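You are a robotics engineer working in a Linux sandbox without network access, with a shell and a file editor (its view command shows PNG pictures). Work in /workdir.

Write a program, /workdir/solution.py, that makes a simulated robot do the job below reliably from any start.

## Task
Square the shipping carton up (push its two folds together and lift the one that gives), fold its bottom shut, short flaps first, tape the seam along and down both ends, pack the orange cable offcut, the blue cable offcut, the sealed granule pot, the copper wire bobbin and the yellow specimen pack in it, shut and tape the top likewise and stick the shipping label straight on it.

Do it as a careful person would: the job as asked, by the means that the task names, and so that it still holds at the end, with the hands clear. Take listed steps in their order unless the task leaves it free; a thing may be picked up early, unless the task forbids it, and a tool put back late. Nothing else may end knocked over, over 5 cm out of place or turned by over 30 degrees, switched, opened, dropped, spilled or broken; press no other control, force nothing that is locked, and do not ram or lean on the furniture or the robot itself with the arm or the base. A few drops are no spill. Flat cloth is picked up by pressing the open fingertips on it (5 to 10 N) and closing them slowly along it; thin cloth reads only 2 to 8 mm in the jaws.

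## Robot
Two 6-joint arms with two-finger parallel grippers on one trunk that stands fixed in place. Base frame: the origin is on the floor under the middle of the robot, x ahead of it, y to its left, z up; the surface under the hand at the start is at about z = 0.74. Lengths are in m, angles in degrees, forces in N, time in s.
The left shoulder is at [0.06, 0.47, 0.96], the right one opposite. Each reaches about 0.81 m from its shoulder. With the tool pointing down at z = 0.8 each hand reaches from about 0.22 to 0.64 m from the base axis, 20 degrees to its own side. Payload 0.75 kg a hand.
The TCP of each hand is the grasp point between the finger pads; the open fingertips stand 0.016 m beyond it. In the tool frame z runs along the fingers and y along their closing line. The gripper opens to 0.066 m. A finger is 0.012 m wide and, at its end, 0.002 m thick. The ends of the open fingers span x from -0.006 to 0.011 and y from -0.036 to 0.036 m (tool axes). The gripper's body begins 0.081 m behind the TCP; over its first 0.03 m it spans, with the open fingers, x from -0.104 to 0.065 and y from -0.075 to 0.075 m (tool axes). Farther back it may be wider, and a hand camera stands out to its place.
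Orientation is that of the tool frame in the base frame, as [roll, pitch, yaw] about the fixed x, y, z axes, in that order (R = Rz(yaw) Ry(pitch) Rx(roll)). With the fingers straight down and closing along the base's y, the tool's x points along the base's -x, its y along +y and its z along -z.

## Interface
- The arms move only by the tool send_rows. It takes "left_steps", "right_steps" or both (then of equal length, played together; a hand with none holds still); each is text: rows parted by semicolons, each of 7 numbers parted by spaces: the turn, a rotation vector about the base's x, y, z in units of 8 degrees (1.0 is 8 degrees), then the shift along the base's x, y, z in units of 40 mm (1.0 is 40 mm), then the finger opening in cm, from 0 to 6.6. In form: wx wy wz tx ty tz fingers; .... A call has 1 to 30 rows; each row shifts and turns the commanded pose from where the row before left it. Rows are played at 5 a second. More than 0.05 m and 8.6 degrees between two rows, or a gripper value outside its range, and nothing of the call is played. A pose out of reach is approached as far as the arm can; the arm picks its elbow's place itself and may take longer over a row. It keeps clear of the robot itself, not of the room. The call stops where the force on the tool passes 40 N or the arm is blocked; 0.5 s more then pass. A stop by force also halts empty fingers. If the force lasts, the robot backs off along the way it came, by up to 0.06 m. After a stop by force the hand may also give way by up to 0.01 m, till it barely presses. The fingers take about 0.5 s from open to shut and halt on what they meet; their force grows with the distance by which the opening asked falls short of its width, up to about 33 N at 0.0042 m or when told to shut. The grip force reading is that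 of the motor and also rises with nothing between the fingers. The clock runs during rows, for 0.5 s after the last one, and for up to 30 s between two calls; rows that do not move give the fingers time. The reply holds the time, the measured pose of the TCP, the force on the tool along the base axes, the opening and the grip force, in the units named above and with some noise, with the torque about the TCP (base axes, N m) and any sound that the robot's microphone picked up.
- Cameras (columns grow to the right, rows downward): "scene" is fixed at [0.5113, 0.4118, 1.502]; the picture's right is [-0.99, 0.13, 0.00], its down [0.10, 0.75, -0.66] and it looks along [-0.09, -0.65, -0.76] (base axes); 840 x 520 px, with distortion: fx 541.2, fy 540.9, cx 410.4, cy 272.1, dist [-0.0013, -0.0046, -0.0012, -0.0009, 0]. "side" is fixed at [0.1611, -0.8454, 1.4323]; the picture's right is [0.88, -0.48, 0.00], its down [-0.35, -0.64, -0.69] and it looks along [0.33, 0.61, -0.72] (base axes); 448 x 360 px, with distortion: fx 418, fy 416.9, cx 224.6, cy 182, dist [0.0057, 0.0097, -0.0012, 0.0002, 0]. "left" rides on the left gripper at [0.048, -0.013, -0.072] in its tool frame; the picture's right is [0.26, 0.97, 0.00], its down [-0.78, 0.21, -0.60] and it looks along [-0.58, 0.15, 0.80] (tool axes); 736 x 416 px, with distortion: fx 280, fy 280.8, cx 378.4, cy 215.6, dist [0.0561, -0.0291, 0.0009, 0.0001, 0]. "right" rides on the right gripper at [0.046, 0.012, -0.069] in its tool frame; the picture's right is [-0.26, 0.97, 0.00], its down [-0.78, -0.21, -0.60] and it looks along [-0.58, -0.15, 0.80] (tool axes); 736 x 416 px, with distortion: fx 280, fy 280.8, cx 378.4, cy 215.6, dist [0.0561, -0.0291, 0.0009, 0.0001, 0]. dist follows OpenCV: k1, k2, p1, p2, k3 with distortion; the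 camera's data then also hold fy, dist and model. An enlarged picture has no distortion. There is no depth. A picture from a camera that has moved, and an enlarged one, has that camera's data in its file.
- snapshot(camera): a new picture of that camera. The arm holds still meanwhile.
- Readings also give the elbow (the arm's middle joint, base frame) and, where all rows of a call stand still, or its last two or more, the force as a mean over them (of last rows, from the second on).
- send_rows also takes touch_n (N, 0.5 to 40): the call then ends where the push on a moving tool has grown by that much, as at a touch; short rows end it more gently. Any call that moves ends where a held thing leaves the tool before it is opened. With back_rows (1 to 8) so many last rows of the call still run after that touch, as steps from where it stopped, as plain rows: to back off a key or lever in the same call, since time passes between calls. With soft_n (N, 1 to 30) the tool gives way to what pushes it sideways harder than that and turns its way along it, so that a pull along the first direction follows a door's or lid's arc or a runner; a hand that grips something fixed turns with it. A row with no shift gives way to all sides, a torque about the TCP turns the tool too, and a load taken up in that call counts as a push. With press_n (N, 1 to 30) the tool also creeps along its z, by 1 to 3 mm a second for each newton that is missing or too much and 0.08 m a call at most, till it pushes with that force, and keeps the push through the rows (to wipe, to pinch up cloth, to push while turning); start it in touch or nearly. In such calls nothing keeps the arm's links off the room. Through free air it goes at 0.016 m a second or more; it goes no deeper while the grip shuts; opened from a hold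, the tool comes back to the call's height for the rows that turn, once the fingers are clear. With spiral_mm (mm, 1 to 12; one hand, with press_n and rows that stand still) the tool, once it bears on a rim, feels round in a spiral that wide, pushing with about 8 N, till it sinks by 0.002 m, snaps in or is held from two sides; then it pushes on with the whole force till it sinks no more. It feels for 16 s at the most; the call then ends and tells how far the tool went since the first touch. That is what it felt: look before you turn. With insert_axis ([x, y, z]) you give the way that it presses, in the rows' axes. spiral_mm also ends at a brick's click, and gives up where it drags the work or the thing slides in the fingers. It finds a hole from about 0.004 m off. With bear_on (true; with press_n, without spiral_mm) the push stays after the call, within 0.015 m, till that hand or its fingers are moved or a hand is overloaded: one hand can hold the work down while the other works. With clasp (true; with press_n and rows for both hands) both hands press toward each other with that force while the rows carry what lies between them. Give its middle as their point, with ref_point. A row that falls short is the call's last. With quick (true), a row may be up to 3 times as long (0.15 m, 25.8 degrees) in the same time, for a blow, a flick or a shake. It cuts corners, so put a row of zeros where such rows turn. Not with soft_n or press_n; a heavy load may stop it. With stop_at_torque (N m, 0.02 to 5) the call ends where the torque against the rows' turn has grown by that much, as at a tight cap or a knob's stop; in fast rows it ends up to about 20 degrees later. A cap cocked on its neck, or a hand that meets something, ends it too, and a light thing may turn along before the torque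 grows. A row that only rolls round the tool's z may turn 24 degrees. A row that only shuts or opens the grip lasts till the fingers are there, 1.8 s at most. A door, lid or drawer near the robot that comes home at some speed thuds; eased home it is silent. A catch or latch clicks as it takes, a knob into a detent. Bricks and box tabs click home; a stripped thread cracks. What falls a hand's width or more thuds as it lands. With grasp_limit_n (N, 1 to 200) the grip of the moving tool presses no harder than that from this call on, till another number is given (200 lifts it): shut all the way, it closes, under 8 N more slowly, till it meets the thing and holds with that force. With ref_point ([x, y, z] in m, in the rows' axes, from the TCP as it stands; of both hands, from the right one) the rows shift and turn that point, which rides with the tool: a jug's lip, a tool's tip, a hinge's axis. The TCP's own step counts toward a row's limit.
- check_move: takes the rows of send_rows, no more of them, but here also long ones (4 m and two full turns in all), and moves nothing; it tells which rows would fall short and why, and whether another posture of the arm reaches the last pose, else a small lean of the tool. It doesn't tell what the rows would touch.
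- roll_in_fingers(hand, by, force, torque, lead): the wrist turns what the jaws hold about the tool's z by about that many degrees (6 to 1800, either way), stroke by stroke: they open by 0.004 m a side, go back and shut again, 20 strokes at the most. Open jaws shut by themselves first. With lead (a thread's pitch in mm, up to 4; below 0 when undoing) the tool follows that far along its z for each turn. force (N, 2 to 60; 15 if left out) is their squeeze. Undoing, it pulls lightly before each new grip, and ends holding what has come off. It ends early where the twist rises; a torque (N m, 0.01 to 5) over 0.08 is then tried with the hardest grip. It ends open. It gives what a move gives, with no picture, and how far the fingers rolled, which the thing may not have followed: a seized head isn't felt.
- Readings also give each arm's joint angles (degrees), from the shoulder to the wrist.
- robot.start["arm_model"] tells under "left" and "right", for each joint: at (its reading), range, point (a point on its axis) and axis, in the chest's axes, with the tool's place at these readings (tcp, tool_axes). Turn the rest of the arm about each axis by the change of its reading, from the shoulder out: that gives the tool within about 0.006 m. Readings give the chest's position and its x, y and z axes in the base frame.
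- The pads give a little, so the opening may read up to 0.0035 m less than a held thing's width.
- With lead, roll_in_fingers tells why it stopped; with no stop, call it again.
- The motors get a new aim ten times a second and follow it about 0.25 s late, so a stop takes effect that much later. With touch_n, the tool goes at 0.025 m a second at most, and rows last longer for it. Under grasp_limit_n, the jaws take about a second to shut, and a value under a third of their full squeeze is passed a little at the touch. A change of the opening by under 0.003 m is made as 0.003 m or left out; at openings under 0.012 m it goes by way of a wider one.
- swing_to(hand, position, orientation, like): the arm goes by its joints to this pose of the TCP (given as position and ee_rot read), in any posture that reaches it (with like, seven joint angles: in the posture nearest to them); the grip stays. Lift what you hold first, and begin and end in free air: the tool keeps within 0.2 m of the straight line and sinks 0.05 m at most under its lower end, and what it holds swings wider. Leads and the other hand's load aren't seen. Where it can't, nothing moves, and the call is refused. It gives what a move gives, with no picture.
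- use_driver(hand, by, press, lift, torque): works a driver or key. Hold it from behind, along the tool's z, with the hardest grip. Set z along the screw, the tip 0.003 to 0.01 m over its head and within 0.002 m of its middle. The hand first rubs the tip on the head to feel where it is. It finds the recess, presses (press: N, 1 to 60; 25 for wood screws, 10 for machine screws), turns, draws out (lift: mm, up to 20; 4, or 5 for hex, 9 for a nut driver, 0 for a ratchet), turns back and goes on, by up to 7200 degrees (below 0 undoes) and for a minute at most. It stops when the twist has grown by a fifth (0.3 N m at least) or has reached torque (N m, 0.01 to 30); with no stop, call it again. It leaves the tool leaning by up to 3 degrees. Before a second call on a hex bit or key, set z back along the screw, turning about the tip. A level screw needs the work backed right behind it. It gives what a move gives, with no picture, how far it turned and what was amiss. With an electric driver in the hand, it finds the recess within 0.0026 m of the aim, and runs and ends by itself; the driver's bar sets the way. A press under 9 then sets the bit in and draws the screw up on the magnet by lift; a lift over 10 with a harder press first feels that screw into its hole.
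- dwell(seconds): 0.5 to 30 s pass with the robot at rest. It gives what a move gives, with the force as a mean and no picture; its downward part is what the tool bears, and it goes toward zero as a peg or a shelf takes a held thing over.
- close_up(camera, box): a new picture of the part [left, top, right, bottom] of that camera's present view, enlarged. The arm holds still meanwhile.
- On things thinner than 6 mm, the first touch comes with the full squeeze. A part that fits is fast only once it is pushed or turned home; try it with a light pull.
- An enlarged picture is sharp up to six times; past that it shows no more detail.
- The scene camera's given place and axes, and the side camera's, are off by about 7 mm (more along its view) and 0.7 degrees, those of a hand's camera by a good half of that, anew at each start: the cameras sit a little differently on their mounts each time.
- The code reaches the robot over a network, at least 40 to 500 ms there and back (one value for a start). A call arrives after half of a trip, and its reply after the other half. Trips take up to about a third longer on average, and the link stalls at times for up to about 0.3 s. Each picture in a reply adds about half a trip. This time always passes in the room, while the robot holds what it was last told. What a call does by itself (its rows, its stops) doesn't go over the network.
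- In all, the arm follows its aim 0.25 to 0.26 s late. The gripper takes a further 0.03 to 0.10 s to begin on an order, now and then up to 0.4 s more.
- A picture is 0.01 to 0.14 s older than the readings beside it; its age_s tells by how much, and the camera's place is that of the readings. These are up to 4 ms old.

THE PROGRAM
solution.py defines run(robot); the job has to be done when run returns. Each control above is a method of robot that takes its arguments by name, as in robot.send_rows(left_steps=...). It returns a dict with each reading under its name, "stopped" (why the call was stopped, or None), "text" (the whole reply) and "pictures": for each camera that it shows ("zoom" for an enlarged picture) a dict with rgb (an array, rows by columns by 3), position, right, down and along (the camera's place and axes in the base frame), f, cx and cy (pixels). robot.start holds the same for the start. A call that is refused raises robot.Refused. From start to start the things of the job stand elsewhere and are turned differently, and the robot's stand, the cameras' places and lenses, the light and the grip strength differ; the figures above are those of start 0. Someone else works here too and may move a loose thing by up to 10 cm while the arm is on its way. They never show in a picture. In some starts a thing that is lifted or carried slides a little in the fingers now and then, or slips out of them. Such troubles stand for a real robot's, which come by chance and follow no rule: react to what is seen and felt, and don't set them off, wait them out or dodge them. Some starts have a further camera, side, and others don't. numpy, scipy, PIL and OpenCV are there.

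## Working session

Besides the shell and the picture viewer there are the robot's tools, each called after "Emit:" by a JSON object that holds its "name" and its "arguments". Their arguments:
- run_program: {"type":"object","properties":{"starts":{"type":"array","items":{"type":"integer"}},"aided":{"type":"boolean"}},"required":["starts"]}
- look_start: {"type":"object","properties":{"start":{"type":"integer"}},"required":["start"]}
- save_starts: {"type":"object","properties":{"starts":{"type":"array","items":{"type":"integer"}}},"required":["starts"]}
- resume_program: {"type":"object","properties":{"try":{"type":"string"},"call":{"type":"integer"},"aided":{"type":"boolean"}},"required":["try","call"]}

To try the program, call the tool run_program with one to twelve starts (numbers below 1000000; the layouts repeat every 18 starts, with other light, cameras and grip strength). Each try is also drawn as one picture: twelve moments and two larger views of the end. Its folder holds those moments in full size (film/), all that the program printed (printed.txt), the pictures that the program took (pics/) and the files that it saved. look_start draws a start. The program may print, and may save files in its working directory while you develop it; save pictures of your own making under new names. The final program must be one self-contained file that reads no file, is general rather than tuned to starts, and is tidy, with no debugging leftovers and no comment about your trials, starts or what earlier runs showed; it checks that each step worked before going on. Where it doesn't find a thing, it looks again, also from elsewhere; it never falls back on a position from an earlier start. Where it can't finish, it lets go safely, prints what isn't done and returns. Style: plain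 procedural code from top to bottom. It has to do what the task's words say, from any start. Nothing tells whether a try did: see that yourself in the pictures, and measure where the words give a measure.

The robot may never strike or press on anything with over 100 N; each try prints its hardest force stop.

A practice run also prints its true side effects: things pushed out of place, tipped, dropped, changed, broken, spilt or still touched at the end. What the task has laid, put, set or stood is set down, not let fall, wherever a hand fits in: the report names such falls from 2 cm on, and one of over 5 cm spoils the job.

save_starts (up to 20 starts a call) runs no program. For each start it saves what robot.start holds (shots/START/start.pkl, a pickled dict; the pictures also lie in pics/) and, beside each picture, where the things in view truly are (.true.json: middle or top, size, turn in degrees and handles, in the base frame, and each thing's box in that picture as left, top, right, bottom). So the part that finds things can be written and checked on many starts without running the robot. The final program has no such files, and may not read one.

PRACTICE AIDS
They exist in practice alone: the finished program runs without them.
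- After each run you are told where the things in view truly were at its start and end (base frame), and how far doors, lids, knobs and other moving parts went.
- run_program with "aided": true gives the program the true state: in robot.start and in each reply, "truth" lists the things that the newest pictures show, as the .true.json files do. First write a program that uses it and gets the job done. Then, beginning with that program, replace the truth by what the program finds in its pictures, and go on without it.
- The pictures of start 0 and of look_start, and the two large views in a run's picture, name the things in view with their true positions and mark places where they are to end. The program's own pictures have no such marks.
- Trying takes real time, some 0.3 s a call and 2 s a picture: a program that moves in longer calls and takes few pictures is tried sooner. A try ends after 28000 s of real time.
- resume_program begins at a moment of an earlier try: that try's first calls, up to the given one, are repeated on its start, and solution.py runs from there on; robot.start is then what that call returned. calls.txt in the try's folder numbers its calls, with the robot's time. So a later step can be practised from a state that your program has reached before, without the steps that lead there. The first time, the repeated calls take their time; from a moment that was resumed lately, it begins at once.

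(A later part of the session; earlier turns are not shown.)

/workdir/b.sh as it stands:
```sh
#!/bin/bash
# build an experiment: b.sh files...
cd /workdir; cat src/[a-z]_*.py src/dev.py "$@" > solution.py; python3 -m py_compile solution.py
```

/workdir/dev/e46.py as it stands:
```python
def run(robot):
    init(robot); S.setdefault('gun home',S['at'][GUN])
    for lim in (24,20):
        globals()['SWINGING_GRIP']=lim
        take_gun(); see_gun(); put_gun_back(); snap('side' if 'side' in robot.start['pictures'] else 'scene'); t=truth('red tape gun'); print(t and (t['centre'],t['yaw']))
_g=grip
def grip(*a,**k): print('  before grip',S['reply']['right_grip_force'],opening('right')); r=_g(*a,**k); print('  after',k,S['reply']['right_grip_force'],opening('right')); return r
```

```bash
cd /workdir; cat src/f_items.py src/g_carton.py
```

```text
# ---------------------------------------------------------------- moving the items

TIPS_ABOVE_FOOT = {ORANGE: 0.003, BLUE: 0.003, POT: 0.018, BOBBIN: 0.012, PACK: 0.009}
ANY_TILT = range(-40, 41, 10)


def item_gap(name):
    return min(OPEN, ITEMS[name][2] + 0.016)


def hold_on(name, place, R):
    """The TCP pose that holds an item at its place with this orientation."""
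    tips = TIPS_ABOVE_FOOT[name] + item_gap(name) / 2 * abs(R[2, 1]) + 0.008 * abs(R[2, 0])
    middle = at_height(place, TABLE + max(tips + 0.008, ITEMS[name][3] / 2))
    return tip_at(middle + R[:, 2] * (TABLE + tips - middle[2]) / R[2, 2], R)[:2]


def usable(hand, name, p, R, cloud):
    return reaches(hand, p, R) and reaches(hand, p - 0.07 * R[:, 2], R) and room(p, R, item_gap(name), cloud) > 0.005


def holds(hand, name, place, cloud, tilts=ANY_TILT):
    """The orientations in which a hand can take an item at a place, the most upright first."""
    _, length, width, _ = ITEMS[name]
    out = azimuth(at_height(place, 0) - SHOULDER[hand])
    azimuths = out + np.arange(0, 360, 20) if length == width else (place[2], place[2] + 180)
    leans = (0, -10, 10, -20, 20) if "cable" in name else (0, -8, 8) if name == PACK else (0,)
    ways = sorted(product(azimuths, tilts, leans), key=lambda w: abs(w[1]) + 1.5 * abs(w[2]) + abs(wrap(w[0] - out)) / 20)
    for az, tilt, lean in ways:
        R = rot(heading(az), lean) @ tool(az, tilt)
        if usable(hand, name, *hold_on(name, place, R), cloud):
            yield R


def plan_move(hand, name, spots):
    """An orientation to take an item in, and the first of the spots (x, y, azimuth) where it can be set down from that hold."""
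    place, cloud = S["at"][name], obstacles(name)
    for R in islice(holds(hand, name, place, cloud), 30):
        for spot in spots():
            if usable(hand, name, *hold_on(name, spot, rot(Z, spot[2] - place[2]) @ R), cloud):
                return R, spot
    return None, None


def has(hand, name):
    return abs(opening(hand) - ITEMS[name][2] + 0.002) < 0.008


def let_go(hand, gap=OPEN, away=None):
    """Open the fingers and draw them back, or some other way."""
    S["load"].pop(hand, None)
    grip(hand, gap)
    move(hand, shifted(hand, -0.05 * S["aim"][hand][1][:, 2] + 0.02 * Z if away is None else away), step=0.02)


def take(hand, name, R):
    """Look at an item once more, grip it and lift it a little; true if it is in the fingers."""
    was = S["at"][name]
    eye = raised(hand, at_height(was, TABLE + 0.02) - 0.13 * R[:, 2] + 0.04 * R[:, 0], R, 0.89)
    if not seek(name, [look_from(hand, *eye)], was):
        search(name)
    now = S["at"][name]
    now[2] = was[2] if name in (POT, BOBBIN) else was[2] + wrap(now[2] - was[2], 180)
    p, R = hold_on(name, now, rot(Z, now[2] - was[2]) @ R)
    above = p - 0.045 * R[:, 2]
    if np.linalg.norm((now - was) * [1, 1, 0.001]) > 0.012 or travel(**{hand: (above, R, item_gap(name))}):
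        return False
    settle(**{hand: (above, R)})
    touch(hand, p - above, 12)
    if pose(hand)[0][2] < p[2] + 0.008:
        grip(hand, 0)
        p, R = pose(hand)
        if has(hand, name) and not move(hand, shifted(hand, Z * 0.03), step=0.012) and has(hand, name):
            S["load"][hand] = (S["clouds"].pop(name) - p) @ R
            S["held"] = (at_height(now, TABLE + ITEMS[name][3] / 2) - p) @ R
            return True
    let_go(hand, item_gap(name))
    return False


def holding_at(name, spot, R, floor):
    """The TCP position at which the held item stands on a spot."""
    return at_height(spot, floor + ITEMS[name][3] / 2) - R @ S["held"]


def set_down(hand, name, spot, R):
    """Carry the item that the hand holds to a spot on the table and set it down there; true if it got there."""
    p = holding_at(name, spot, R, TABLE)
    if not travel(**{hand: (p + Z * 0.03, R)}) and has(hand, name):
        settle(**{hand: (p + Z * 0.03, R)})
        touch(hand, -Z * 0.033, 12)
    there = has(hand, name) and np.linalg.norm(pose(hand)[0] - p) < 0.018
    if has(hand, name) and not there:
        touch(hand, -Z * 0.25, 12)
    let_go(hand, item_gap(name))
    note(name, spot)
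    return there


def move_item(hand, name, spots):
    """Move an item to one of the spots. False if this hand finds no way to."""
    for _ in range(7):
        R, spot = plan_move(hand, name, spots)
        if R is None:
            return False
        turn = spot[2] - S["at"][name][2]
        if take(hand, name, R):
            if set_down(hand, name, spot, rot(Z, turn) @ R):
                return True
            search(name)
    raise Failed("the %s could not be moved" % name)


def free_spots(name, wanted, y_range, also=lambda spot: True):
    """A function that lists the free places on the table for an item, nearest to the wanted one first."""
    def spots():
        tree, az = cKDTree(obstacles(name)[:, :2]), S["at"][name][2]
        grid = plan_grid((S["edge"] + 0.03, 0.6), y_range, 0, 0.02).reshape(-1, 3)[:, :2]
        found, foot = 0, filled(item_corners(name) * [1, 1, 0], 0.02)
        for x, y in grid[np.argsort(np.linalg.norm(grid - wanted, axis=1))]:
            for turn in (0, 30, -30, 60, -60, 90, -90, 120, -120, 150, -150, 180):
                points = frame(x, y, az + turn)(foot)[:, :2]
                inside = (points.min(0) > (S["edge"] + 0.025, y_range[0])).all() and points[:, 1].max() < y_range[1]
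                if inside and tree.query(points)[0].min() > 0.032 and also((x, y, az + turn)):
                    yield A([x, y, az + turn])
                    found += 1
            if found > 60:
                return
    return spots


def press_on(hand, name, gap, points):
    """The most upright orientation in which a hand's fingertips can press on a thing at all these points, or None."""
    cloud = obstacles(name)
    for tilt, turn in product(range(0, 56, 5), (0, -15, -30, 15)):
        R = tool(azimuth(points[0] - SHOULDER[hand]) + turn, tilt)
        if margin([(hand, tip_at(p, R, gap)) for p in points], cloud) > 0.01:
            return R
    return None


def give(hand, p):
    """How far a hand's command has to lie below a surface at p for each newton of push."""
    return 0.005 * np.linalg.norm((p - SHOULDER[hand])[:2]) ** 2


def draw_near(hand, name):
    """Draw an item that a hand cannot grip toward its shoulder, under the fingertips."""
    top = at_height(S["at"][name], TABLE + ITEMS[name][3] + 0.004)
    ways = [0.07 * heading(azimuth(SHOULDER[hand] - top) + turn) for turn in (0, 20, -20, 40, -40, 70, -70)]
    way = max(ways, key=lambda d: min(0.02, *(apart(S["clouds"][name] + k * d, obstacles(name)) for k in (0.5, 1))))
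    R = press_on(hand, name, 0.015, [top, top + way])
    if R is None or travel(**{hand: tip_at(top + Z * 0.025, R, 0.015)}):
        raise Failed("the %s is out of reach" % name)
    settle(**{hand: tip_at(top + Z * 0.025, R)})
    move(hand, *(tip_at(p - Z * 4 * give(hand, p), R) for p in (top, top + way)), step=0.006)
    move(hand, shifted(hand, Z * 0.06), step=0.02)
    note(name, S["at"][name] + way)


def hand_over(name, giver, taker, tilts=ANY_TILT):
    """Put an item where both hands reach it."""
    for _ in range(3):
        cloud = obstacles(name)
        spots = free_spots(name, (0.3, 0), (-0.1, 0.2), lambda spot: any(R is not None for R in holds(taker, name, spot, cloud, tilts)))
        if move_item(giver, name, spots):
            return travel(**{giver: REST[giver]})
        draw_near(giver, name)
    raise Failed("the %s is out of reach" % name)


def on_table():
    return [name for name in ITEMS if name not in S["packed"]]


def check_items():
    """See whether the items still lie where they did."""
    views = [look_from("left", (0.27, y, 1.12), tool(0)) for y in (0.1, 0.24)]
    for name in [name for name in on_table() if not seek(name, views, S["at"][name])]:
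        if not seek(name, [look_from("left", *vantage("left", around(S["at"][name], 0.1), slope=65))], S["at"][name]):
            search(name)


def clear_table(y_from):
    """Put the items that lie to the right of y_from, where the carton will be handled, farther left."""
    for _ in range(4):
        check_items()
        in_the_way = sorted((name for name in on_table() if (S["clouds"][name][:, :2] < (0.58, y_from)).all(1).any()), key=lambda name: -S["at"][name][1])
        if not in_the_way:
            return
        for name in in_the_way:
            if not move_item("left", name, free_spots(name, (0.38, 0.3), (y_from + 0.02, S["side"] - 0.03))):
                travel(left=REST["left"])
                hand_over(name, "right", "left")
    raise Failed("there is no room for the carton")


# ---------------------------------------------------------------- the carton

HALF_LENGTH, HALF_WIDTH, HALF_HEIGHT, FLAP = 0.1235, 0.0885, 0.0505, 0.085
MIDDLE = {"lying": TABLE + HALF_WIDTH, "bottom up": TABLE + 0.136, "upright": TABLE + 0.0555}
# S["box"] holds x, y, the azimuth of its length, how far its walls are out of square, and how far its upper flaps are folded in:
# the short ones ahead and behind, the long ones on the left and on the right


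def carton_parts(box, stance):
    """The corners of the carton's body and of its flaps."""
    x, y, az, skew = box[:4]
    along, across = X * HALF_LENGTH, heading(90 + skew) * HALF_WIDTH
    parts = [A([a * along + b * across + c * Z * HALF_HEIGHT for a, b, c in product((1, -1), repeat=3)])]
    for up, angles in ((Z, box[4:]), (-Z, [0] * 4 * (stance != "upright"))):
        for (out, side), angle in zip(((along, across), (-along, across), (across, along), (-across, along)), angles):
            tip = FLAP * (up * cos(angle) - unit(out) * sin(angle))
            parts.append(A([out + up * (HALF_HEIGHT + 0.002 * sin(angle)) + k * tip + j * (side - 0.003 * unit(side)) for k in (0, 1) for j in (1, -1)]))
    return [frame(x, y, az, MIDDLE[stance])(part @ rot(X, 90 * (stance == "lying")).T) for part in parts]


def note_carton(box, stance=None):
    S["box"], S["stance"] = A(box, float), stance or S["stance"]
    body, *flaps = carton_parts(S["box"], S["stance"])
    faces = [body[[0, 1, 2, 3]], body[[4, 5, 6, 7]], body[[0, 1, 4, 5]], body[[2, 3, 6, 7]], *flaps]
    S["clouds"]["carton"] = np.concatenate([np.linspace(np.linspace(a, b, 16), np.linspace(c, d, 16), 16).reshape(-1, 3) for a, b, c, d in faces])
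    S["clouds"].pop("flat", None)


def carton_axes():
    """The carton's middle on the floor, its azimuth, and the directions along it and across it."""
    x, y, az = S["box"][:3]
    return A([x, y, 0]), az, heading(az), heading(az + 90)


def best_fit(views, shape, guess, spread):
    """Fit a shape near a guess and, unless its outline agrees well, from other places up to 0.1 m off. None if none agrees."""
    best = (0.55, None)
    for dx, dy in sorted(product((0, 0.07, -0.07), repeat=2), key=np.linalg.norm):
        x, _, agree = fit(views, shape, guess + np.r_[dx, dy, np.zeros(len(guess) - 2)], spread, (36, 24, 16, 10, 6, 4, 3))
        best = max(best, (agree[:, 0].sum() / max(60, agree[:, 1].sum()), x), key=lambda tried: tried[0])
        if best[0] > 0.75:
            break
    return best[1]


def sees_carton(hands=HANDS, loose=15):
    """Look at the carton and note its pose and how its flaps stand; they may be as many degrees from their noted angles as loose says."""
    def shape(x):
        """Its seeming size is fitted too, since the cameras' distance is not known exactly."""
        middle = at_height(x, MIDDLE[S["stance"]])
        return [("card", [middle + (part - middle) * x[8] for part in carton_parts(x[:8], S["stance"])])]

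    spread = [0.03, 0.03, 10, 0.3 if S["stance"] == "upright" else 6, *[loose] * 4, 0.015]
    for turn, slope in ((0, 50), (25, 60), (-25, 40)):
        travel(**{h: vantage(h, S["clouds"]["carton"], {"left": -75, "right": 80}[h] + turn, slope) for h in hands})
        box = best_fit([look(h) for h in hands], shape, np.r_[S["box"], 0.98], spread)
        if box is not None:
            note_carton(box[:8])
            return True
    return False


def see_carton(hands=HANDS, loose=15):
    if not sees_carton(hands, loose):
        raise Failed("the carton was not found")


def see_flat():
    for turn, slope in ((0, 62), (25, 50), (-25, 70)):
        views = [look_from("right", *vantage("right", S["clouds"]["flat"], 20 + turn, slope))]
        flat = best_fit(views, flat_shape, S["at"]["flat"], (0.03, 0.03, 10))
        if flat is not None:
            return note("flat", flat)
    raise Failed("the flat carton was not found")


# ---------------------------------------------------------------- holding it between both hands

STEEP_TILT, LOW_TILT, SPLAY = 40, 80, 30
OFF_MIDDLE = 0.023  # how far from the middle of its walls' height the carton is clasped to be turned over
SQUEEZE, CLASP_GAP = 0.006, 0.042  # how far into its wall each hand is sent at first, and how far its fingers are apart
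LIGHT, FIRM = 0.01, 0.018  # how far the two hands together are to stay behind their aims, to slide the carton and to lift it
CLASP_FORCE = 15  # but they push no harder than this


def clasp_on(point, az, tilt, spin, clear=-SQUEEZE):
    """Waypoints that put the open fingertips of both hands at the carton's end walls, on either side of a point."""
    poses = {}
    for hand, inward, R in (("left", heading(az), tool(az, tilt, -spin)), ("right", -heading(az), tool(az + 180, max(tilt, LOW_TILT), spin))):
        poses[hand] = tip_at(point - inward * (HALF_LENGTH + clear), R, CLASP_GAP)
    return poses


def together(poses, **options):
    """Play a list of waypoints for both hands."""
    return go(**{h: [both[h] for both in poses] for h in HANDS}, **options)


def carry(keys, firmness):
    """Clasp the carton at the first of some poses, each given as for clasp_on, carry it through the others and let go."""
    if travel(**clasp_on(*keys[0], 0.022)):
        raise Failed("the hands could not get to the carton's ends")
    settle(**clasp_on(*keys[0], 0.022))
    squeeze = SQUEEZE
    together([clasp_on(*keys[0])], step=0.005, hold=1)
    legs = [np.linspace(a, b, int(np.abs((b - a) / [0.012, 0.012, 0.012, 3, 4, 6]).max()) + 2)[1:] for a, b in zip(*[[np.r_[key] for key in keys[k:]] for k in (0, 1)])]
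    path = np.concatenate([[np.r_[keys[0]]] * 2, *legs])
    for way in np.split(path, [1, 2, 3, *range(5, len(path) - 1, 6)]):
        lag = sum(sign * (S["aim"][h][0] - pose(h)[0]) @ heading(way[0][3]) for h, sign in zip(HANDS, (1, -1)))
        push = S["reply"]["right_contact_force"] @ heading(way[0][3])
        squeeze = np.clip(squeeze + min((firmness - lag) / 2.5, (CLASP_FORCE - push) / 5000), 0.002, firmness)
        for h in HANDS:
            straighten(h)
        if together([clasp_on(k[:3], *k[3:], -squeeze) for k in way]):
            drop = min(fingertips(h)[2] for h in HANDS) - keys[-1][0][2]
            go(**{h: [shifted(h, -Z * drop)] for h in HANDS}, step=0.008)
            break
    apart_by = unit(at_height(fingertips("left") - fingertips("right"), 0)) * (squeeze + 0.025)
    go(left=[shifted("left", apart_by)], right=[shifted("right", -apart_by)], step=0.006)
    for h in HANDS:
        rebase(h)
```

```bash
cd /workdir; cat src/h_square.py src/i_flaps.py
```

```text
# ---------------------------------------------------------------- squaring the carton up

FOLD, SHORT_WALL = 0.2055, 0.17  # from the flat carton's middle to its folds; from a fold to the next crease
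GYRATION = 0.125  # of the flat carton, on the table
LYING_CLASP, FLIP_HEIGHT = TABLE + 0.13, TABLE + 0.23


def knife(p, az, tilt, gap, finger=1):
    """The waypoint with one finger above the other and the lower one's tip at p, or with finger -1 the upper one's."""
    R = max((tool(az, tilt, roll) for roll in (90, -90)), key=lambda R: -R[0, 0])
    return tip_at(p + R[:, 1] * np.sign(R[2, 1]) * finger * (gap / 2 + 0.001), R, gap)


def at_folds(flat, clear, z):
    """Waypoints that put the shut left hand at the left fold, and the slightly open right hand at the right one."""
    middle, reach = at_height(flat, z), heading(flat[2]) * (FOLD + clear)
    return {"left": knife(middle - reach, flat[2], 33, 0), "right": knife(middle + reach, flat[2] + 180, 35, 0.013)}


def tube_of(flat, skew=0):
    """The carton that a flat one opens into."""
    return np.r_[flat[:2] - heading(flat[2])[:2] * (0.085 + HALF_WIDTH * sin(skew)), flat[2], skew, 0, 0, 0, 0]


def squaring_place():
    """The place for the flat carton that leaves most room for opening it, when it leans over its left fold, and for turning it over."""
    cloud = obstacles("flat", *ITEMS)

    def worth(flat):
        point = at_height(tube_of(flat), LYING_CLASP)
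        poses = [*at_folds(flat, 0.015, TABLE + 0.02).items(), *clasp_on(point, flat[2], 90, 90, 0.025).items(),
                 *clasp_on(at_height(point, FLIP_HEIGHT), flat[2], 90, 180).items()]
        along, across, up = ((cloud - at_height(flat, TABLE)) @ rot(Z, flat[2])).T
        beside = np.max([np.abs(across) - 0.137, along - FOLD, 0.7 * (-FOLD - np.minimum(up, 0.13) - along)], 0).min()
        least = min(beside, flat[0] - S["edge"] - 0.035, margin(poses, cloud), 0.025)
        return least - 0.03 * np.linalg.norm((flat - [0.35, -0.3, -90]) * [1, 1, 0.004])

    return max(map(A, product(np.arange(0.32, 0.42, 0.01), np.arange(-0.38, -0.14, 0.01), range(-99, -77, 3))), key=worth)


def drag_plan(flat, goal):
    """Where on the flat carton to press, in which orientation, and to which pose to draw it next.

    Drawn at a point beside the line of its middle it turns; a turn may so need a longer way than the goal asks for."""
    cloud = obstacles("flat", "platform")
    for share, turn, extra, ahead in product((1, 0.7, 0.4), (1, 0.5, 0), (0, 0.03, -0.03, 0.06, -0.06, 0.1), (0.03, 0, 0.07, -0.03)):
        step = (goal - flat) * [share, share, turn] + Y * extra
        way = np.linalg.norm(step[:2]) + 1e-6
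        spot = A([ahead, -GYRATION ** 2 * np.radians(step[2]) / way, 0.011]) @ rot(Z, azimuth(step) - flat[2] - step[2] / 2).T
        if (np.abs(spot[:2]) < (0.15, 0.09)).all() and apart(frame(*flat + step)(filled(FLAT, 0.02)), cloud) > 0.01:
            R = press_on("right", "flat", OPEN, [frame(*at)(spot) for at in (flat, flat + step)])
            if R is not None:
                return spot, R, flat + step
    raise Failed("there is no room to draw the flat carton")


def drag_flat(goal):
    """Slide the flat carton to its place under the fingertips."""
    for tries in range(8):
        see_flat()
        flat = S["at"]["flat"]
        if np.linalg.norm((flat - goal) * [1, 1, 0.0025]) < 0.008 + 0.003 * tries:
            return
        spot, R, target = drag_plan(flat, goal)
        way = [tip_at(frame(*at)(spot) - Z * 7 * give("right", frame(*at)(spot)), rot(Z, at[2] - (flat[2] + target[2]) / 2) @ R, OPEN) for at in (flat, target)]
        travel(right=(at_height(way[0][0], TABLE + 0.055), *way[0][1:]))
        move("right", *way, step=0.008, turn=2)
        move("right", shifted("right", at_height(S["aim"]["right"][0] - pose("right")[0], 0)), step=0.004)
        move("right", shifted("right", Z * 0.06), step=0.02)
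        note("flat", target)
    raise Failed("the flat carton could not be drawn to where both hands reach it")


def open_flat():
    """Push the folds together and lift the right one, over and past the upright, since the creases spring back."""
    flat = S["at"]["flat"]
    e = heading(flat[2])
    travel(**at_folds(flat, 0.015, TABLE + 0.025))
    settle(**at_folds(flat, 0.015, TABLE + 0.025))
    together([at_folds(flat, 0.015, TABLE - 0.002)], step=0.006)
    go(left=[shifted("left", e * 0.017 - Z * 0.002)], right=[shifted("right", -e * 0.019)], step=0.004)
    start, hinge = pose("right")[0], at_height(flat, TABLE + 0.007) + e * (FOLD - SHORT_WALL - 0.004)

    def swing(w):
        return e * cos(w) + Z * sin(w)

    def on_top(first, last, depth):
        """The upper fingertip presses on the top wall, so that the carton cannot slide away; the lower finger lies behind the fold."""
        return [knife(hinge + SHORT_WALL * swing(w) - 0.024 * e - depth * Z, flat[2] + 180, np.interp(w, (84, 130), (35, 12)), 0.032, -1)
                for w in np.linspace(first, last, int(abs(last - first) / 2) + 1)]

    move("right", *[(start + SHORT_WALL * (swing(w) - swing(2)) - 0.006 * swing(w),) for w in range(4, 75, 2)])
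    p, R = S["aim"]["right"]
    move("right", *[(p + R[:, 1] * np.sign(R[2, 1]) * (gap - 0.013) / 2, R, gap) for gap in (0.019, 0.025, 0.032)], hold=2)
    depth = 0.004 + 15 * give("right", hinge)
    move("right", *on_top(84, 84, depth), step=0.004, hold=2)
    move("left", shifted("left", -e * 0.06 + Z * 0.03), shifted("left", -e * 0.14 + Z * 0.1), step=0.025)
    move("right", *on_top(84, 133, depth))
    wait(25)
    move("right", *on_top(133, 90, 0.006))
    move("right", shifted("right", Z * 0.04 + e * 0.03), step=0.006)
    note_carton(tube_of(flat), "lying")
    if sees_carton(loose=2):
        return True
    del S["clouds"]["carton"]
    note("flat", flat)
    return False


# ---------------------------------------------------------------- turning it over and moving it

def work_place():
    return A([np.clip(S["edge"] + 0.115, 0.35, 0.385), -0.17, -47])


def standing_place(y, keys):
    """A place near y for the carton to stand squarely before the robot, with room for the hands at the clasps that keys gives for it."""
    cloud = obstacles("carton", *ITEMS)

    def worth(place):
        body = filled(carton_parts(np.r_[place, np.zeros(5)], "upright")[0], 0.03)
        hands = margin([pair for key in keys(place) for pair in clasp_on(*key, 0.015).items()], cloud)
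        return min(hands, apart(body, cloud), place[0] - S["edge"] - 0.06, 0.025) - 0.05 * np.linalg.norm(place[:2] - [work_place()[0], y])

    return max((A([x, y + dy, -90]) for x in np.arange(0.3, 0.4, 0.015) for dy in np.arange(-0.08, 0.11, 0.02)), key=worth)


def stand_bottom_up():
    """Clasp the lying carton and turn its bottom flaps up."""
    rise = LYING_CLASP - MIDDLE["lying"]

    def standing(place):
        return [(at_height(place, z) + X * rise, -90, 90, 180) for z in (FLIP_HEIGHT, MIDDLE["bottom up"] + OFF_MIDDLE - 0.002)]

    for _ in range(3):
        (centre, az, e, n), lying = carton_axes(), S["box"]
        place, point = standing_place(-0.17, standing), at_height(centre, LYING_CLASP) - e * rise * sin(lying[3]) - n * OFF_MIDDLE
        carry([(point, az, 90, 90), *((at_height(point, FLIP_HEIGHT), az, 90, spin) for spin in (90, 180)), *standing(place)], FIRM)
        note_carton(np.r_[place, lying[3], 0, 0, 0, 0], "bottom up")
        if sees_carton(loose=3):
            return
        note_carton(lying, "lying")
        see_carton(loose=2)
    raise Failed("the carton could not be stood on its top flaps")


def flap_grips(box, splay, gap, lift=0):
    """Waypoints that put both hands' fingers astride the upper short flaps, with these bent outward by splay."""
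    grips = {}
    for hand, side in (("left", -1), ("right", 1)):
        out = side * heading(box[2] + box[3])
        hinge = at_height(box, carton_top() - 0.006 + lift) + side * heading(box[2]) * (HALF_LENGTH - 0.002)
        R = max((tool(azimuth(-out), SPLAY, roll) for roll in (90, -90)), key=lambda R: -R[0, 0])
        grips[hand] = tip_at(hinge + 0.06 * (Z * cos(splay[hand]) + out * sin(splay[hand])), R, gap)
    return grips


def carry_to(place):
    """Lift the standing carton by its short flaps and set it down at another place, with its walls square."""
    for _ in range(4):
        box, goal, splayed = S["box"][:4], np.r_[place, 0], {h: SPLAY for h in HANDS}
        now = {"left": -S["box"][5], "right": -S["box"][4]}
        travel(**flap_grips(box, now, OPEN, 0.05))
        settle(**flap_grips(box, now, OPEN, 0.05))
        together([flap_grips(box, now, OPEN), flap_grips(box, splayed, 0.04), flap_grips(box, splayed, 0)], step=0.008, hold=4)
        way = [flap_grips(box + (goal - box) * k, splayed, 0, 0.02) for k in np.linspace(0, 1, 9)]
        together([*way, flap_grips(goal, splayed, 0, -0.001)], step=0.008, turn=3, hold=1)
        together([flap_grips(goal, splayed, 0.06)] * 3 + [flap_grips(goal, splayed, 0.06, 0.06)], step=0.015)
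        note_carton(np.r_[goal, -SPLAY / 2, -SPLAY / 2, S["box"][6:]])
        see_carton(loose=10)
        if np.linalg.norm((S["box"][:4] - goal) * [1, 1, 0.003, 0.004]) < 0.022:
            return
    raise Failed("the carton could not be put in place")


def slide_to(place, within=0.022):
    """Clasp the standing carton by its end walls and slide it to another place."""
    for _ in range(4):
        if np.linalg.norm((S["box"][:3] - place) * [1, 1, 0.003]) < within:
            return
        carry([(at_height(at, MIDDLE[S["stance"]]), at[2], STEEP_TILT, 0) for at in (S["box"], place)], LIGHT)
        note_carton(np.r_[place, S["box"][3:]])
        see_carton(loose=3)


def stand_upright():
    """Slide the carton round until it stands squarely before the robot, clasp it and turn its taped bottom down."""
    def turning(place):
        high, start, end = [at_height(place, z) for z in (FLIP_HEIGHT - 0.01, MIDDLE["bottom up"] - OFF_MIDDLE, MIDDLE["upright"] + OFF_MIDDLE - 0.002)]
        return [(start, place[2], LOW_TILT, 180), (high, place[2], 90, 180), (high, place[2], 90, 0), (end, place[2], LOW_TILT, 0)]

    for _ in range(3):
        place = standing_place(-0.22, turning)
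        clear_table(place[1] + 0.31)
        slide_to(place)
        before = S["box"]
        carry(turning(before), FIRM)
        note_carton(np.r_[before[:3], np.zeros(5)], "upright")
        if sees_carton(loose=5) and is_taped_below():
            return
        note_carton(before, "bottom up")
        if not (sees_carton(loose=3) and is_taped()):
            break
    raise Failed("the carton could not be stood on its taped bottom")


# ---------------------------------------------------------------- the flaps

def carton_top():
    return MIDDLE[S["stance"]] + HALF_HEIGHT + 0.003


def bend_pair(out, hinge, facing, angles, seconds):
    """Bend two opposite flaps at once, hold them so that the creases take it, and ease them back. False if they jam on the way.

    The right hand takes the flap that lies toward out. Hinge is the hinges' distance from the middle and their depth below the top;
    facing gives a hand's orientation at a fold angle; angles are those to begin at, to bend to and to come back to."""
    middle, ways = at_height(S["box"], carton_top() - hinge[1]), {"left": -out, "right": out}
    first, last, back = angles

    def on_flaps(t):
        return {h: tip_at(middle + way * hinge[0] + rot(np.cross(way, Z), t) @ (0.064 * Z + 0.004 * way), facing(h, t), 0) for h, way in ways.items()}

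    def bend(a, b):
        return together([on_flaps(t) for t in np.linspace(a, b, int(abs(b - a) / 6) + 2)])

    if travel(**{h: (p + Z * 0.05, R, gap) for h, (p, R, gap) in on_flaps(first).items()}):
        return False
    together([on_flaps(first)], step=0.015)
    for a, b in zip(*[np.linspace(first, last, 9)[k:] for k in (0, 1)]):
        jammed = bend(a, b) or sum((pose(h)[0] - S["aim"][h][0]) @ way for h, way in ways.items()) > 0.042
        if jammed:
            break
    else:
        wait(seconds)
    bend(b, first if jammed else back)
    go(**{h: [shifted(h, way * 0.02), shifted(h, way * 0.03 + Z * 0.08)] for h, way in ways.items()})
    return not jammed


def fold_short_flaps():
    """They spring back by two fifths, so they are bent far into the carton; the long flaps would jam on them else."""
    _, az, e, _ = carton_axes()

    def facing(hand, t):
        return tool(az, np.interp(t, (90, 140), (36, 23))) if hand == "left" else tool(az + 180, 18)

    bend_pair(e, (0.12, 0.006), facing, (min(S["box"][4:6]) - 22, 147, 70), 30)
    note_carton(np.r_[S["box"][:4], 88, 88, S["box"][6:]])
    see_carton()
    return min(S["box"][4:6]) > 70


def fold_long_flaps():
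    _, az, _, n = carton_axes()

    def facing(hand, _):
        return tool(az - 38, 48) if hand == "left" else tool(az + 127, 40)

    folded = bend_pair(-n, (0.0865, 0.002), facing, (min(S["box"][6:]) - 28, 98, 35), 5)
    note_carton(np.r_[S["box"][:6], [53 if folded else 8] * 2])
    see_carton()
    return min(S["box"][6:]) > 40


def shut_flaps():
    for _ in range(4):
        slide_to(work_place(), 0.04)
        if fold_short_flaps() and fold_long_flaps():
            return
    raise Failed("the flaps could not be folded shut")
```

```bash
cd /workdir; cat src/k_pack.py src/l_label.py src/z_run.py src/dev.py
```

```text
# ---------------------------------------------------------------- packing

FLOOR = TABLE + 0.006
# where each item goes: along the carton, across it and above its floor, and the hand's tilt and lean;
# the two tall ones stand on each other in the middle, clear of the short flaps
PACKING = {ORANGE: (-0.024, 0.047, 0, 0, 23), BLUE: (-0.024, -0.047, 0, 0, -23), POT: (0.002, 0, -0.003, 0, 0),
           BOBBIN: (0.002, 0, 0.037, 0, 0), PACK: (-0.071, 0, 0, -13, 0)}


def way_in(name, aside):
    """Waypoints over the carton, just above its flaps, between them, and with the held item in its place; the hand enters in the middle."""
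    centre, az, e, n = carton_axes()
    along, across, up, tilt, lean = PACKING[name]
    entering, placing = tool(az, 1.5 * tilt), rot(e, lean) @ tool(az, tilt)
    p = holding_at(name, centre + e * along + n * aside, entering, FLOOR)
    end = holding_at(name, centre + e * along + n * across, placing, FLOOR + up)
    return (p + Z * 0.21, entering), (p + Z * (0.135 + up / 2), entering), (p + Z * (0.055 + up / 3), entering), (end + Z * 0.014, placing)


def put_in(name):
    """Lower the item that the right hand holds into the carton and let go; true if it got there."""
    for aside in (0, -0.006, 0.006, -0.012, 0.012):
        travel(right=way_in(name, aside)[0])
        see_carton(["left"], 5)
        over, above, between, low = way_in(name, aside)
        if not has("right", name):
            break
        move("right", over, above, step=0.015)
        settle(right=above)
        for point in (between, low):
            move("right", point, step=0.008, turn=3)
            if pose("right")[0][2] > point[0][2] + 0.009:
                break
        else:
            touch("right", -Z * 0.015, 12)
            there = has("right", name)
            let_go("right", item_gap(name), Z * 0.045)
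            move("right", above, over, step=0.02)
            return there
        move("right", between, over, step=0.02)
    if has("right", name):
        raise Failed("the %s would not go into the carton" % name)
    let_go("right", OPEN, Z * 0.02)
    return False


def pack(name):
    """The left hand passes an item to the right one, which reaches into the carton."""
    tilts = [PACKING[name][3]]
    for _ in range(8):
        R = next(holds("right", name, S["at"][name], obstacles(name), tilts), None)
        if R is None:
            travel(right=REST["right"])
            hand_over(name, "left", "right", tilts)
            continue
        travel(left=REST["left"])
        if take("right", name, R):
            if put_in(name):
                return S["packed"].append(name)
            search(name)
    raise Failed("the %s could not be packed" % name)


# ---------------------------------------------------------------- the label

PINCH, LABEL_TILT = A([-0.045, 0.016, 0]), 82  # where on its free end it is pinched, from the side
BESIDE_SEAM = 0.041


def pinching(place, z, way, gap):
    """The waypoint at which the left hand pinches a label at this place and height; way is the hand's turn against it, and its roll."""
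    return tip_at(frame(*place, z)(PINCH), tool(place[2] + way[0], LABEL_TILT, way[1]), gap)


def label_place():
    centre, az, e, n = carton_axes()
    return np.r_[(centre - 0.02 * e + BESIDE_SEAM * n)[:2], az]


def held_label(x, way):
    """The three parts of the pinched label in the tool frame, from how far it has slid and turned there, and how far it droops."""
    p, R, _ = pinching(np.zeros(3), 0, way, 0)
    level = R.T @ tool(way[0], 90, way[1])
    corner, parts = frame(*x[:3], 0)(-X * LABEL[0] / 2 - PINCH), []
    for droop in (0, x[3], x[3] + x[4]):
        piece = block((0, LABEL[0] / 3), (-LABEL[1] / 2, LABEL[1] / 2), (0,)) @ (rot(Z, x[2]) @ rot(Y, droop)).T + corner
        corner = piece[2:].mean(0)
        parts.append(piece @ R @ level + TIP * Z)
    return parts


def take_label():
    """Pinch the label's free end, peel it off the feeder and hold it over the carton. Gives the way it is held and how it lies in the fingers."""
    for _ in range(4):
        travel(right=REST["right"])
        if not seek("label", [look_from("left", *vantage("left", S["clouds"]["label"], None, 60))]):
            search("label")
        place, goal, cloud = S["at"]["label"], label_place(), obstacles("label")
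        way = max(product((-55, -45, -63, -35), (90, -90)), key=lambda way: min(0.012, margin(
            [("left", pinching(at, z, way, 0.024)) for at, z in ((place, LABEL[2]), (goal, carton_top() + 0.03))], cloud)))
        p, R, gap = pinching(place, LABEL[2] + 0.002, way, 0.024)
        if travel(left=(p - 0.04 * R[:, 2], R, gap)):
            continue
        settle(left=(p - 0.04 * R[:, 2], R))
        move("left", (p,), step=0.008, hold=1)
        grip("left", 0, hold=4)
        move("left", *((p + Z * up - heading(place[2]) * back,) for up, back in ((0.012, 0.003), (0.027, 0.011), (0.047, 0.03), (0.1, 0.05))), step=0.006)
        hanging = A([0, 0, 0, 30, 15])
        S["load"]["left"] = np.concatenate(held_label(hanging, way))
        travel(left=pinching(goal, carton_top() + 0.075, way, 0))
        p, R = pose("left")
        for turn, slope in ((0, 70), (-40, 60), (30, 55)):
            view = look_from("right", *vantage("right", p + S["load"]["left"] @ R.T, goal[2] + 150 + turn, slope))
            x, _, agree = fit([view], lambda x: [("white", [p + part @ R.T for part in held_label(x, way)])], hanging, (0.006, 0.006, 8, 10, 10), (24, 16, 10, 6, 4, 3))
            if agree[0, 0] > max(20, 0.45 * agree[0, 1]):
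                return way, x
        del S["load"]["left"]
        if not seek("label", [look_from("right", *vantage("right", S["clouds"]["label"], None, 60))]):
            return way, hanging
    raise Failed("the label could not be peeled off the feeder")


def stick_label():
    """Lay the label beside the seam, far end first, and press it down all over."""
    way, held = take_label()
    goal, top, e = label_place(), carton_top() - 0.004, heading(S["box"][2])
    hand_at = np.r_[(frame(*goal)(PINCH) - rot(Z, goal[2] - held[2]) @ (PINCH + np.r_[held[:2], 0]))[:2], goal[2] - held[2]]

    def lowered(along, up, gap=0):
        return pinching(hand_at + along * e, top + up, way, gap)

    def pressing(along, press, gap=0.052):
        p = at_height(goal, top) + along * e
        return tip_at(p + Z * (-press * give("right", p) if press else 0.014), tool(goal[2] + 180, 20), gap)

    def dab(*alongs, gap=0.052):
        move("right", *(pressing(along, press, gap) for along in alongs for press in (0, 9, 9, 9, 0)), step=0.007)

    settle(left=lowered(0.018, 0.075)[:2])
    move("left", lowered(0.016, 0.05), lowered(0.008, 0.033), lowered(0, 0.015), step=0.004, hold=1)
    p, R, gap = pressing(0.044, 0)
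    travel(right=(p + Z * 0.04, R, gap))
    dab(0.044, 0.028)
    move("right", pressing(0.006, 0), pressing(0.006, 9), step=0.007, hold=2)
    move("left", lowered(0, 0.02, 0.012), hold=3)
    move("left", shifted("left", -0.05 * S["aim"]["left"][1][:, 2]), step=0.005)
    let_go("left")
    dab(0.006, -0.012, -0.03, -0.046)
    dab(-0.046, -0.02, 0.01, 0.04, gap=0.02)
    move("right", shifted("right", Z * 0.08))


def check_label():
    see_carton(loose=1)
    goal, top = label_place(), carton_top() - 0.004
    sheet = block(*A(LABEL[:2])[:, None] * [-0.5, 0.5], (0,))
    for hand, az in (("right", 80), ("left", -75), ("right", 40)):
        view = look_from(hand, *vantage(hand, frame(*goal, top)(sheet), az, 65))
        place = refine([view], lambda x: [("white", [frame(*x, top)(sheet)])], goal)
        if place is not None and abs(place[2] - goal[2]) < 6:
            return
    raise Failed("the label does not lie straight on the carton")


# ---------------------------------------------------------------- the job

def square_up():
    for _ in range(3):
        goal = squaring_place()
        clear_table(max(0.03, goal[1] + FOLD + 0.14))
        drag_flat(goal)
        if open_flat():
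            return
    raise Failed("the carton would not open")


def turn_bottom_up():
    stand_bottom_up()
    carry_to(work_place())


def pack_all():
    for name in ITEMS:
        pack(name)


def shut_top():
    carry_to(work_place())
    shut_flaps()


def label_carton():
    stick_label()
    check_label()


def clear_hands():
    """Put down what a hand still holds, and take both hands away."""
    if "right" in S["load"] and GUN not in S["clouds"]:
        put_gun_back()
    for hand, name in product(HANDS, on_table()):
        if hand in S["load"] and name not in S["clouds"]:
            spot = next(free_spots(name, S["at"][name][:2], (-0.45, S["side"] - 0.03))(), S["at"][name])
            set_down(hand, name, spot, S["aim"][hand][1])
    for hand in HANDS:
        travel(**{hand: REST[hand]})


def run(robot):
    begin(robot)
    steps = [("find the things", survey), ("square the carton up", square_up), ("turn it bottom up", turn_bottom_up),
             ("fold its bottom shut", shut_flaps), ("tape its bottom", tape_up), ("stand it upright", stand_upright),
             ("pack the five things", pack_all), ("fold its top shut", shut_top), ("tape its top", tape_up), ("label it", label_carton)]
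    for done, (_, step) in enumerate(steps):
        try:
            step()
        except (Failed, robot.Refused) as trouble:
            print("Stopped, since %s. Not done: %s." % (trouble, ", ".join(what for what, _ in steps[done:])))
            break
    else:
        print("The carton is packed, taped and labelled.")
    try:
        clear_hands()
    except robot.Refused as trouble:
        print("The hands could not be taken away: %s" % trouble)

# ================================================================ DEV ONLY
import glob, pickle, copy, time, traceback
np.set_printoptions(precision=4, suppress=True, linewidth=200)
_log=open('log.txt','w'); _tr=open('trace.txt','w'); _hist={}; _n=[0]
import sys
def print(*a):
    _log.write(' '.join(str(x) for x in a)+'\n'); _log.flush()
def _key(): r=S['reply']; return (r['time_s'],tuple(r['left_position']),tuple(r['right_position']))
class _R:
    def __init__(s,r): s._r=r; s.start=r.start; s.Refused=r.Refused
    def __getattr__(s,n):
        f=getattr(s._r,n)
        def g(**k):
            r=f(**k); m=re.search(r'heard: .*',r.get('text','')); _n[0]+=1
            if m and not re.fullmatch(r'heard: (rip,? ?)*',m.group(0).strip()): print("    ~",_n[0],m.group(0)[7:90].strip())
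            elif m: _tr.write('   rip x%d\n'%m.group(0).count('rip'))
            return r
        return g
def init(robot):
    begin(_R(robot))
    if robot.start['time_s']>0:
        best=(9,None,None); k=_key()
        for f in sorted(glob.glob('/workdir/runs/*/state2.pkl')):
            for kk,v in pickle.load(open(f,'rb')).items():
                d=abs(kk[0]-k[0])*0.001+np.abs(A(kk[1])-k[1]).max()+np.abs(A(kk[2])-k[2]).max()
                if d<=best[0]: best=(d,f,v)
        S.update(best[2])
        S.setdefault('packed',[])
        print('resumed',best[1][14:-11],'%.4f'%best[0],S.get('stage'))
def mark(tag=''):
    S['reply']=S['robot'].dwell(seconds=0.5); S['stage']=tag
    _hist[_key()]=copy.deepcopy({k:v for k,v in S.items() if k not in('robot','reply')}); pickle.dump(_hist,open('state2.pkl','wb')); print('MARK',tag,'call',_n[0],'t=',S['reply']['time_s'])
def f3(v,k=1000): return ' '.join('%d'%round(x*k) for x in v)
def show(tag,hs=HANDS,q=False):
    r=S['reply']
    print(' ',tag,*[f"{h[0]}({f3(fingertips(h))}) e({f3(pose(h)[0]-S['aim'][h][0])}) F({f3(r[h+'_contact_force'],1)})"+(f" q({f3(np.delete(r[h+'_joint angles'],2),1)})" if q else '') for h in ([hs] if isinstance(hs,str) else hs)])
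_go=go
def go(**kw):
    why=_go(**kw); fr=sys._getframe(1); ch=[]
    while fr and len(ch)<3 and fr.f_code.co_name not in('stages','run'):
        if fr.f_code.co_name not in('g','move','together','<lambda>','<listcomp>','<genexpr>'): ch.append('%s:%d'%(fr.f_code.co_name,fr.f_lineno))
        fr=fr.f_back
    r=S['reply']; _tr.write('%d t%d %s '%(_n[0],r['time_s'],'<'.join(ch))+' '.join(f"{h[0]}({f3(fingertips(h))}) e({f3(pose(h)[0]-S['aim'][h][0])}) F({f3(r[h+'_contact_force'],1)}) g{opening(h)*1e3:.1f}" for h in HANDS if kw.get(h))+(' STOP '+why[:70] if why else '')+'\n'); _tr.flush()
    if why and 'changed by as much' not in why: print('  STOP',_n[0],ch[0].split(':')[0],ch[1:2],why.replace('the force on the tool','F').replace(' hand out of reach, approached as far as the arm can','').replace(' (1 is at the shoulder)','')[:90])
    return why
def truth(name):
    for t in S['reply'].get('truth',[]):
        if t['name']==name: return t
def snap(cam='scene'):
    S['reply']={**S['reply'],**S['robot'].snapshot(camera=cam)}; return S['reply']['pictures'][cam]
def carton(tag=''):
    o={}
    for t in S['reply'].get('truth',[]):
        n=t['name'].replace('shipping carton','').strip()
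        if 'carton' in t['name'] and 'now' in t:
            k=''.join(w[0] for w in n.split()); v=t['now']
            if k=='bw': v=180-v
            if k[1]=='w': k='W'
            o[k[:2]]='%s=%.0f'%(k[:2],v)
        elif t['name']=='shipping carton': o['A']="C(%s) yaw%d"%(f3(t['centre']),t['yaw'])
        elif n=='inside top' and t['centre'][2]>0.84: o['B']='M(%s)'%f3(t['centre'])
    print('   T',tag,' '.join(o[k] for k in sorted(o,key=lambda k:k[::-1]) if not o[k].endswith(('=0','=-0','=1','=-1'))))
def wall():
    for t in S['reply'].get('truth',[]):
        if t['name'].endswith(('left wall','right wall')): return t['now']
        if t['name'].endswith('back wall'): return 180-t['now']
def cframe():
    if truth('shipping carton') is None: snap('scene')
    if truth('shipping carton') is None: snap('side')
    t=truth('shipping carton'); c=A(t['centre']); c[2]=TABLE; a=t['yaw']; return c,a,heading(a),heading(a+90)
def zoomat(cam,P,half):
    if cam in HANDS or 'cam'+cam not in S: S['cam'+cam]={k:A(v) for k,v in snap(cam).items() if k!='rgb'}
    p=S['cam'+cam]; d=A(P)-p['position']; z=d@p['along']; c=A([p['f']*(d@p['right'])/z+p['cx'],p['f']*(d@p['down'])/z+p['cy']]); r=half*p['f']/np.linalg.norm(d)
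    S['reply']={**S['reply'],**S['robot'].close_up(camera=cam,box=[int(b) for b in(max(0,c[0]-r*1.6),max(0,c[1]-r),c[0]+r*1.6,c[1]+r)])}
def chk(h,w,tag=''):
    q,D=joints_for(h,w[0],w[1]); print('  ik',tag,h[0],'D=%.3f'%D,f3(q,1),'' if reaches(h,w[0],w[1]) else 'NO')

_looks=[]; _look=look; S_TRUTH={}
def look(camera):
    r=S['robot'].snapshot(camera=camera); v=view_of(camera,r['pictures'][camera])
    for t in r.get('truth',[]): S_TRUTH[t['name']]=t
    S['reply']={**S['reply'],'truth':r.get('truth',[])}
    _looks.append(dict(camera=camera,at=np.round(v['given'][0],4),reply={k:x for k,x in S['reply'].items() if k not in('pictures','text')},tag=S.get('tag',''),error=dict(S['error']),grey=dict(S['grey']),extra=copy.deepcopy({k:S[k] for k in('box','gun','flat') if k in S})))
    pickle.dump(_looks,open('looks.pkl','wb')); return v

_fit=fit; _fits=[]
def fit(*a,**k):
    r=_fit(*a,**k); _fits.append(r); del _fits[:-12]; return r
def agreed(x):
    for r in _fits[::-1]:
        if len(r[0])>=len(x) and np.allclose(r[0][:len(x)],x): return '%d/%d'%tuple(r[2].sum(0))
def wrapf(name,after=None):
    f=globals()[name]
    def g(*a,**k):
        S['tag']=name if name!='survey' else 'survey'; t=time.process_time(); r=f(*a,**k)
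        if after: after(a,r)
        return r
    globals()[name]=g
def _box(a,r): print('  BOX',_n[0],S['stance'],f3(S['box'][:2]),f3(S['box'][2:],1),agreed(S['box'])); carton()
def _flat(a,r):
    t=S_TRUTH.get('shipping carton'); print('  FLAT',f3(S['at']['flat'][:2]),'%.1f'%S['at']['flat'][2],'true',f3((A(t['centre'])+0.085*heading(t['yaw']))[:2]) if t else '',t and t['yaw'])
def _surv(a,r): print('  edge %.3f'%S['edge'],'leaflet',S['at'].get('leaflet'))
wrapf('sees_carton',lambda a,r:_box(a,r) if r else print('  NOT SEEN',_n[0],S['stance'])); wrapf('see_flat',_flat); wrapf('survey',_surv); wrapf('search',lambda a,r:print('  searched',a[0]))
wrapf('take',lambda a,r:print('  [%d] take'%_n[0],a[0],a[1][:10],r,'tilt %d'%np.degrees(np.arccos(min(1,-a[2][2,2]))),'gap %.1f'%(opening(a[0])*1e3)))
wrapf('set_down',lambda a,r:print('  set',a[0],f3(a[2][:2]),'%d'%a[2][2],r)); wrapf('move_item')
wrapf('touch',lambda a,r:r and print('    touched',a[0],f3(fingertips(a[0])),'F',f3(S['reply'][a[0]+'_contact_force'],1)))
wrapf('see_gun',lambda a,r:print('  GUN',_n[0],f3(S['gun'][:2],1),f3(S['gun'][2:]),agreed(S['gun']),'grip',S['reply']['right_grip_force']))
wrapf('shows_tape',lambda a,r:r or print('  NO TAPE',_n[0],a[0]))
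wrapf('take_label',lambda a,r:print('  HELD',_n[0],r[0],f3(r[1][:2]),f3(r[1][2:],1),agreed(r[1])))
wrapf('put_in',lambda a,r:r or print('  NOT IN',_n[0],a[0]))
wrapf('draw_near',lambda a,r:print('  drew',_n[0],a[0],a[1]))
wrapf('bend_pair',lambda a,r:r or print('  JAM',_n[0]))
def stages(robot,steps):
    init(robot); names=[n for n,_ in steps]; first=names.index(S['stage'])+1 if S.get('stage') in names else 0
    for n,f in steps[first:]:
        try: f()
        except Failed as e: print('FAILED',n,_n[0],e); snap('scene'); return
        except Exception: print('CRASH',traceback.format_exc()[-700:]); return
        mark(n)
```

```bash
cd /workdir; sed -i 's/for lim in (24,20)/for lim in (17,14,11)/' dev/e46.py; ./b.sh dev/e46.py; cat runs/091*/log.txt | cut -c1-200; grep "GUN" runs/089*/log.txt runs/080*/log.txt | cut -c1-150
```

```text
resumed 089_start6 0.0003 longs
  before grip 0.0 0.045
  after {'hold': 6, 'grasp_limit_n': 24} 19.8 0.0219
  before grip 19.6 0.0219
  after {'grasp_limit_n': 200} 31.8 0.0219
  GUN 14 30 0 0 0 -1 19/57 grip 32.4
  before grip 32.9 0.0219
  after {} 0.0 0.0448
([0.462, -0.533, 0.769], 11.0)
  before grip 0.0 0.0448
  after {'hold': 6, 'grasp_limit_n': 20} 19.2 0.0219
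  before grip 19.7 0.0219
  after {'grasp_limit_n': 200} 32.8 0.0219
  GUN 35 35 0 -2 0 -2 18/58 grip 32.4
  before grip 32.8 0.0219
  after {} 0.0 0.0448
([0.46, -0.535, 0.769], 13.0)
runs/089_start11/log.txt:  GUN 177 35 0 -2 0 0 [ 0 66]
runs/089_start14/log.txt:  GUN 173 48 0 -1 0 -3 [31 63]
runs/089_start14/log.txt:  GUN 563 49 0 -1 0 -4 [ 2 83]
runs/089_start15/log.txt:  GUN 182 25 0 2 0 0 [ 0 59]
runs/089_start15/log.txt:  GUN 524 25 0 3 0 -1 [ 0 82]
runs/089_start15/log.txt:  GUN 576 25 0 2 0 -1 [ 0 80]
runs/089_start15/log.txt:  GUN 628 25 0 2 0 -1 [ 0 81]
runs/089_start16/log.txt:  GUN 168 48 0 2 0 -3 [24 54]
runs/089_start16/log.txt:  GUN 527 52 0 1 0 2 [34 78]
runs/089_start6/log.txt:  GUN 178 25 0 -5 0 -2 [ 3 57]
runs/089_start6/log.txt:  GUN 540 25 0 -4 0 -3 [ 0 79]
runs/089_start6/log.txt:  GUN 591 27 0 -4 0 -2 [ 0 79]
runs/089_start6/log.txt:  GUN 642 25 0 -3 0 -2 [ 1 80]
runs/089_start7/log.txt:  GUN 219 47 0 -1 0 -1 [27 62]
runs/089_start7/log.txt:  GUN 573 47 0 0 0 -3 [ 1 83]
```

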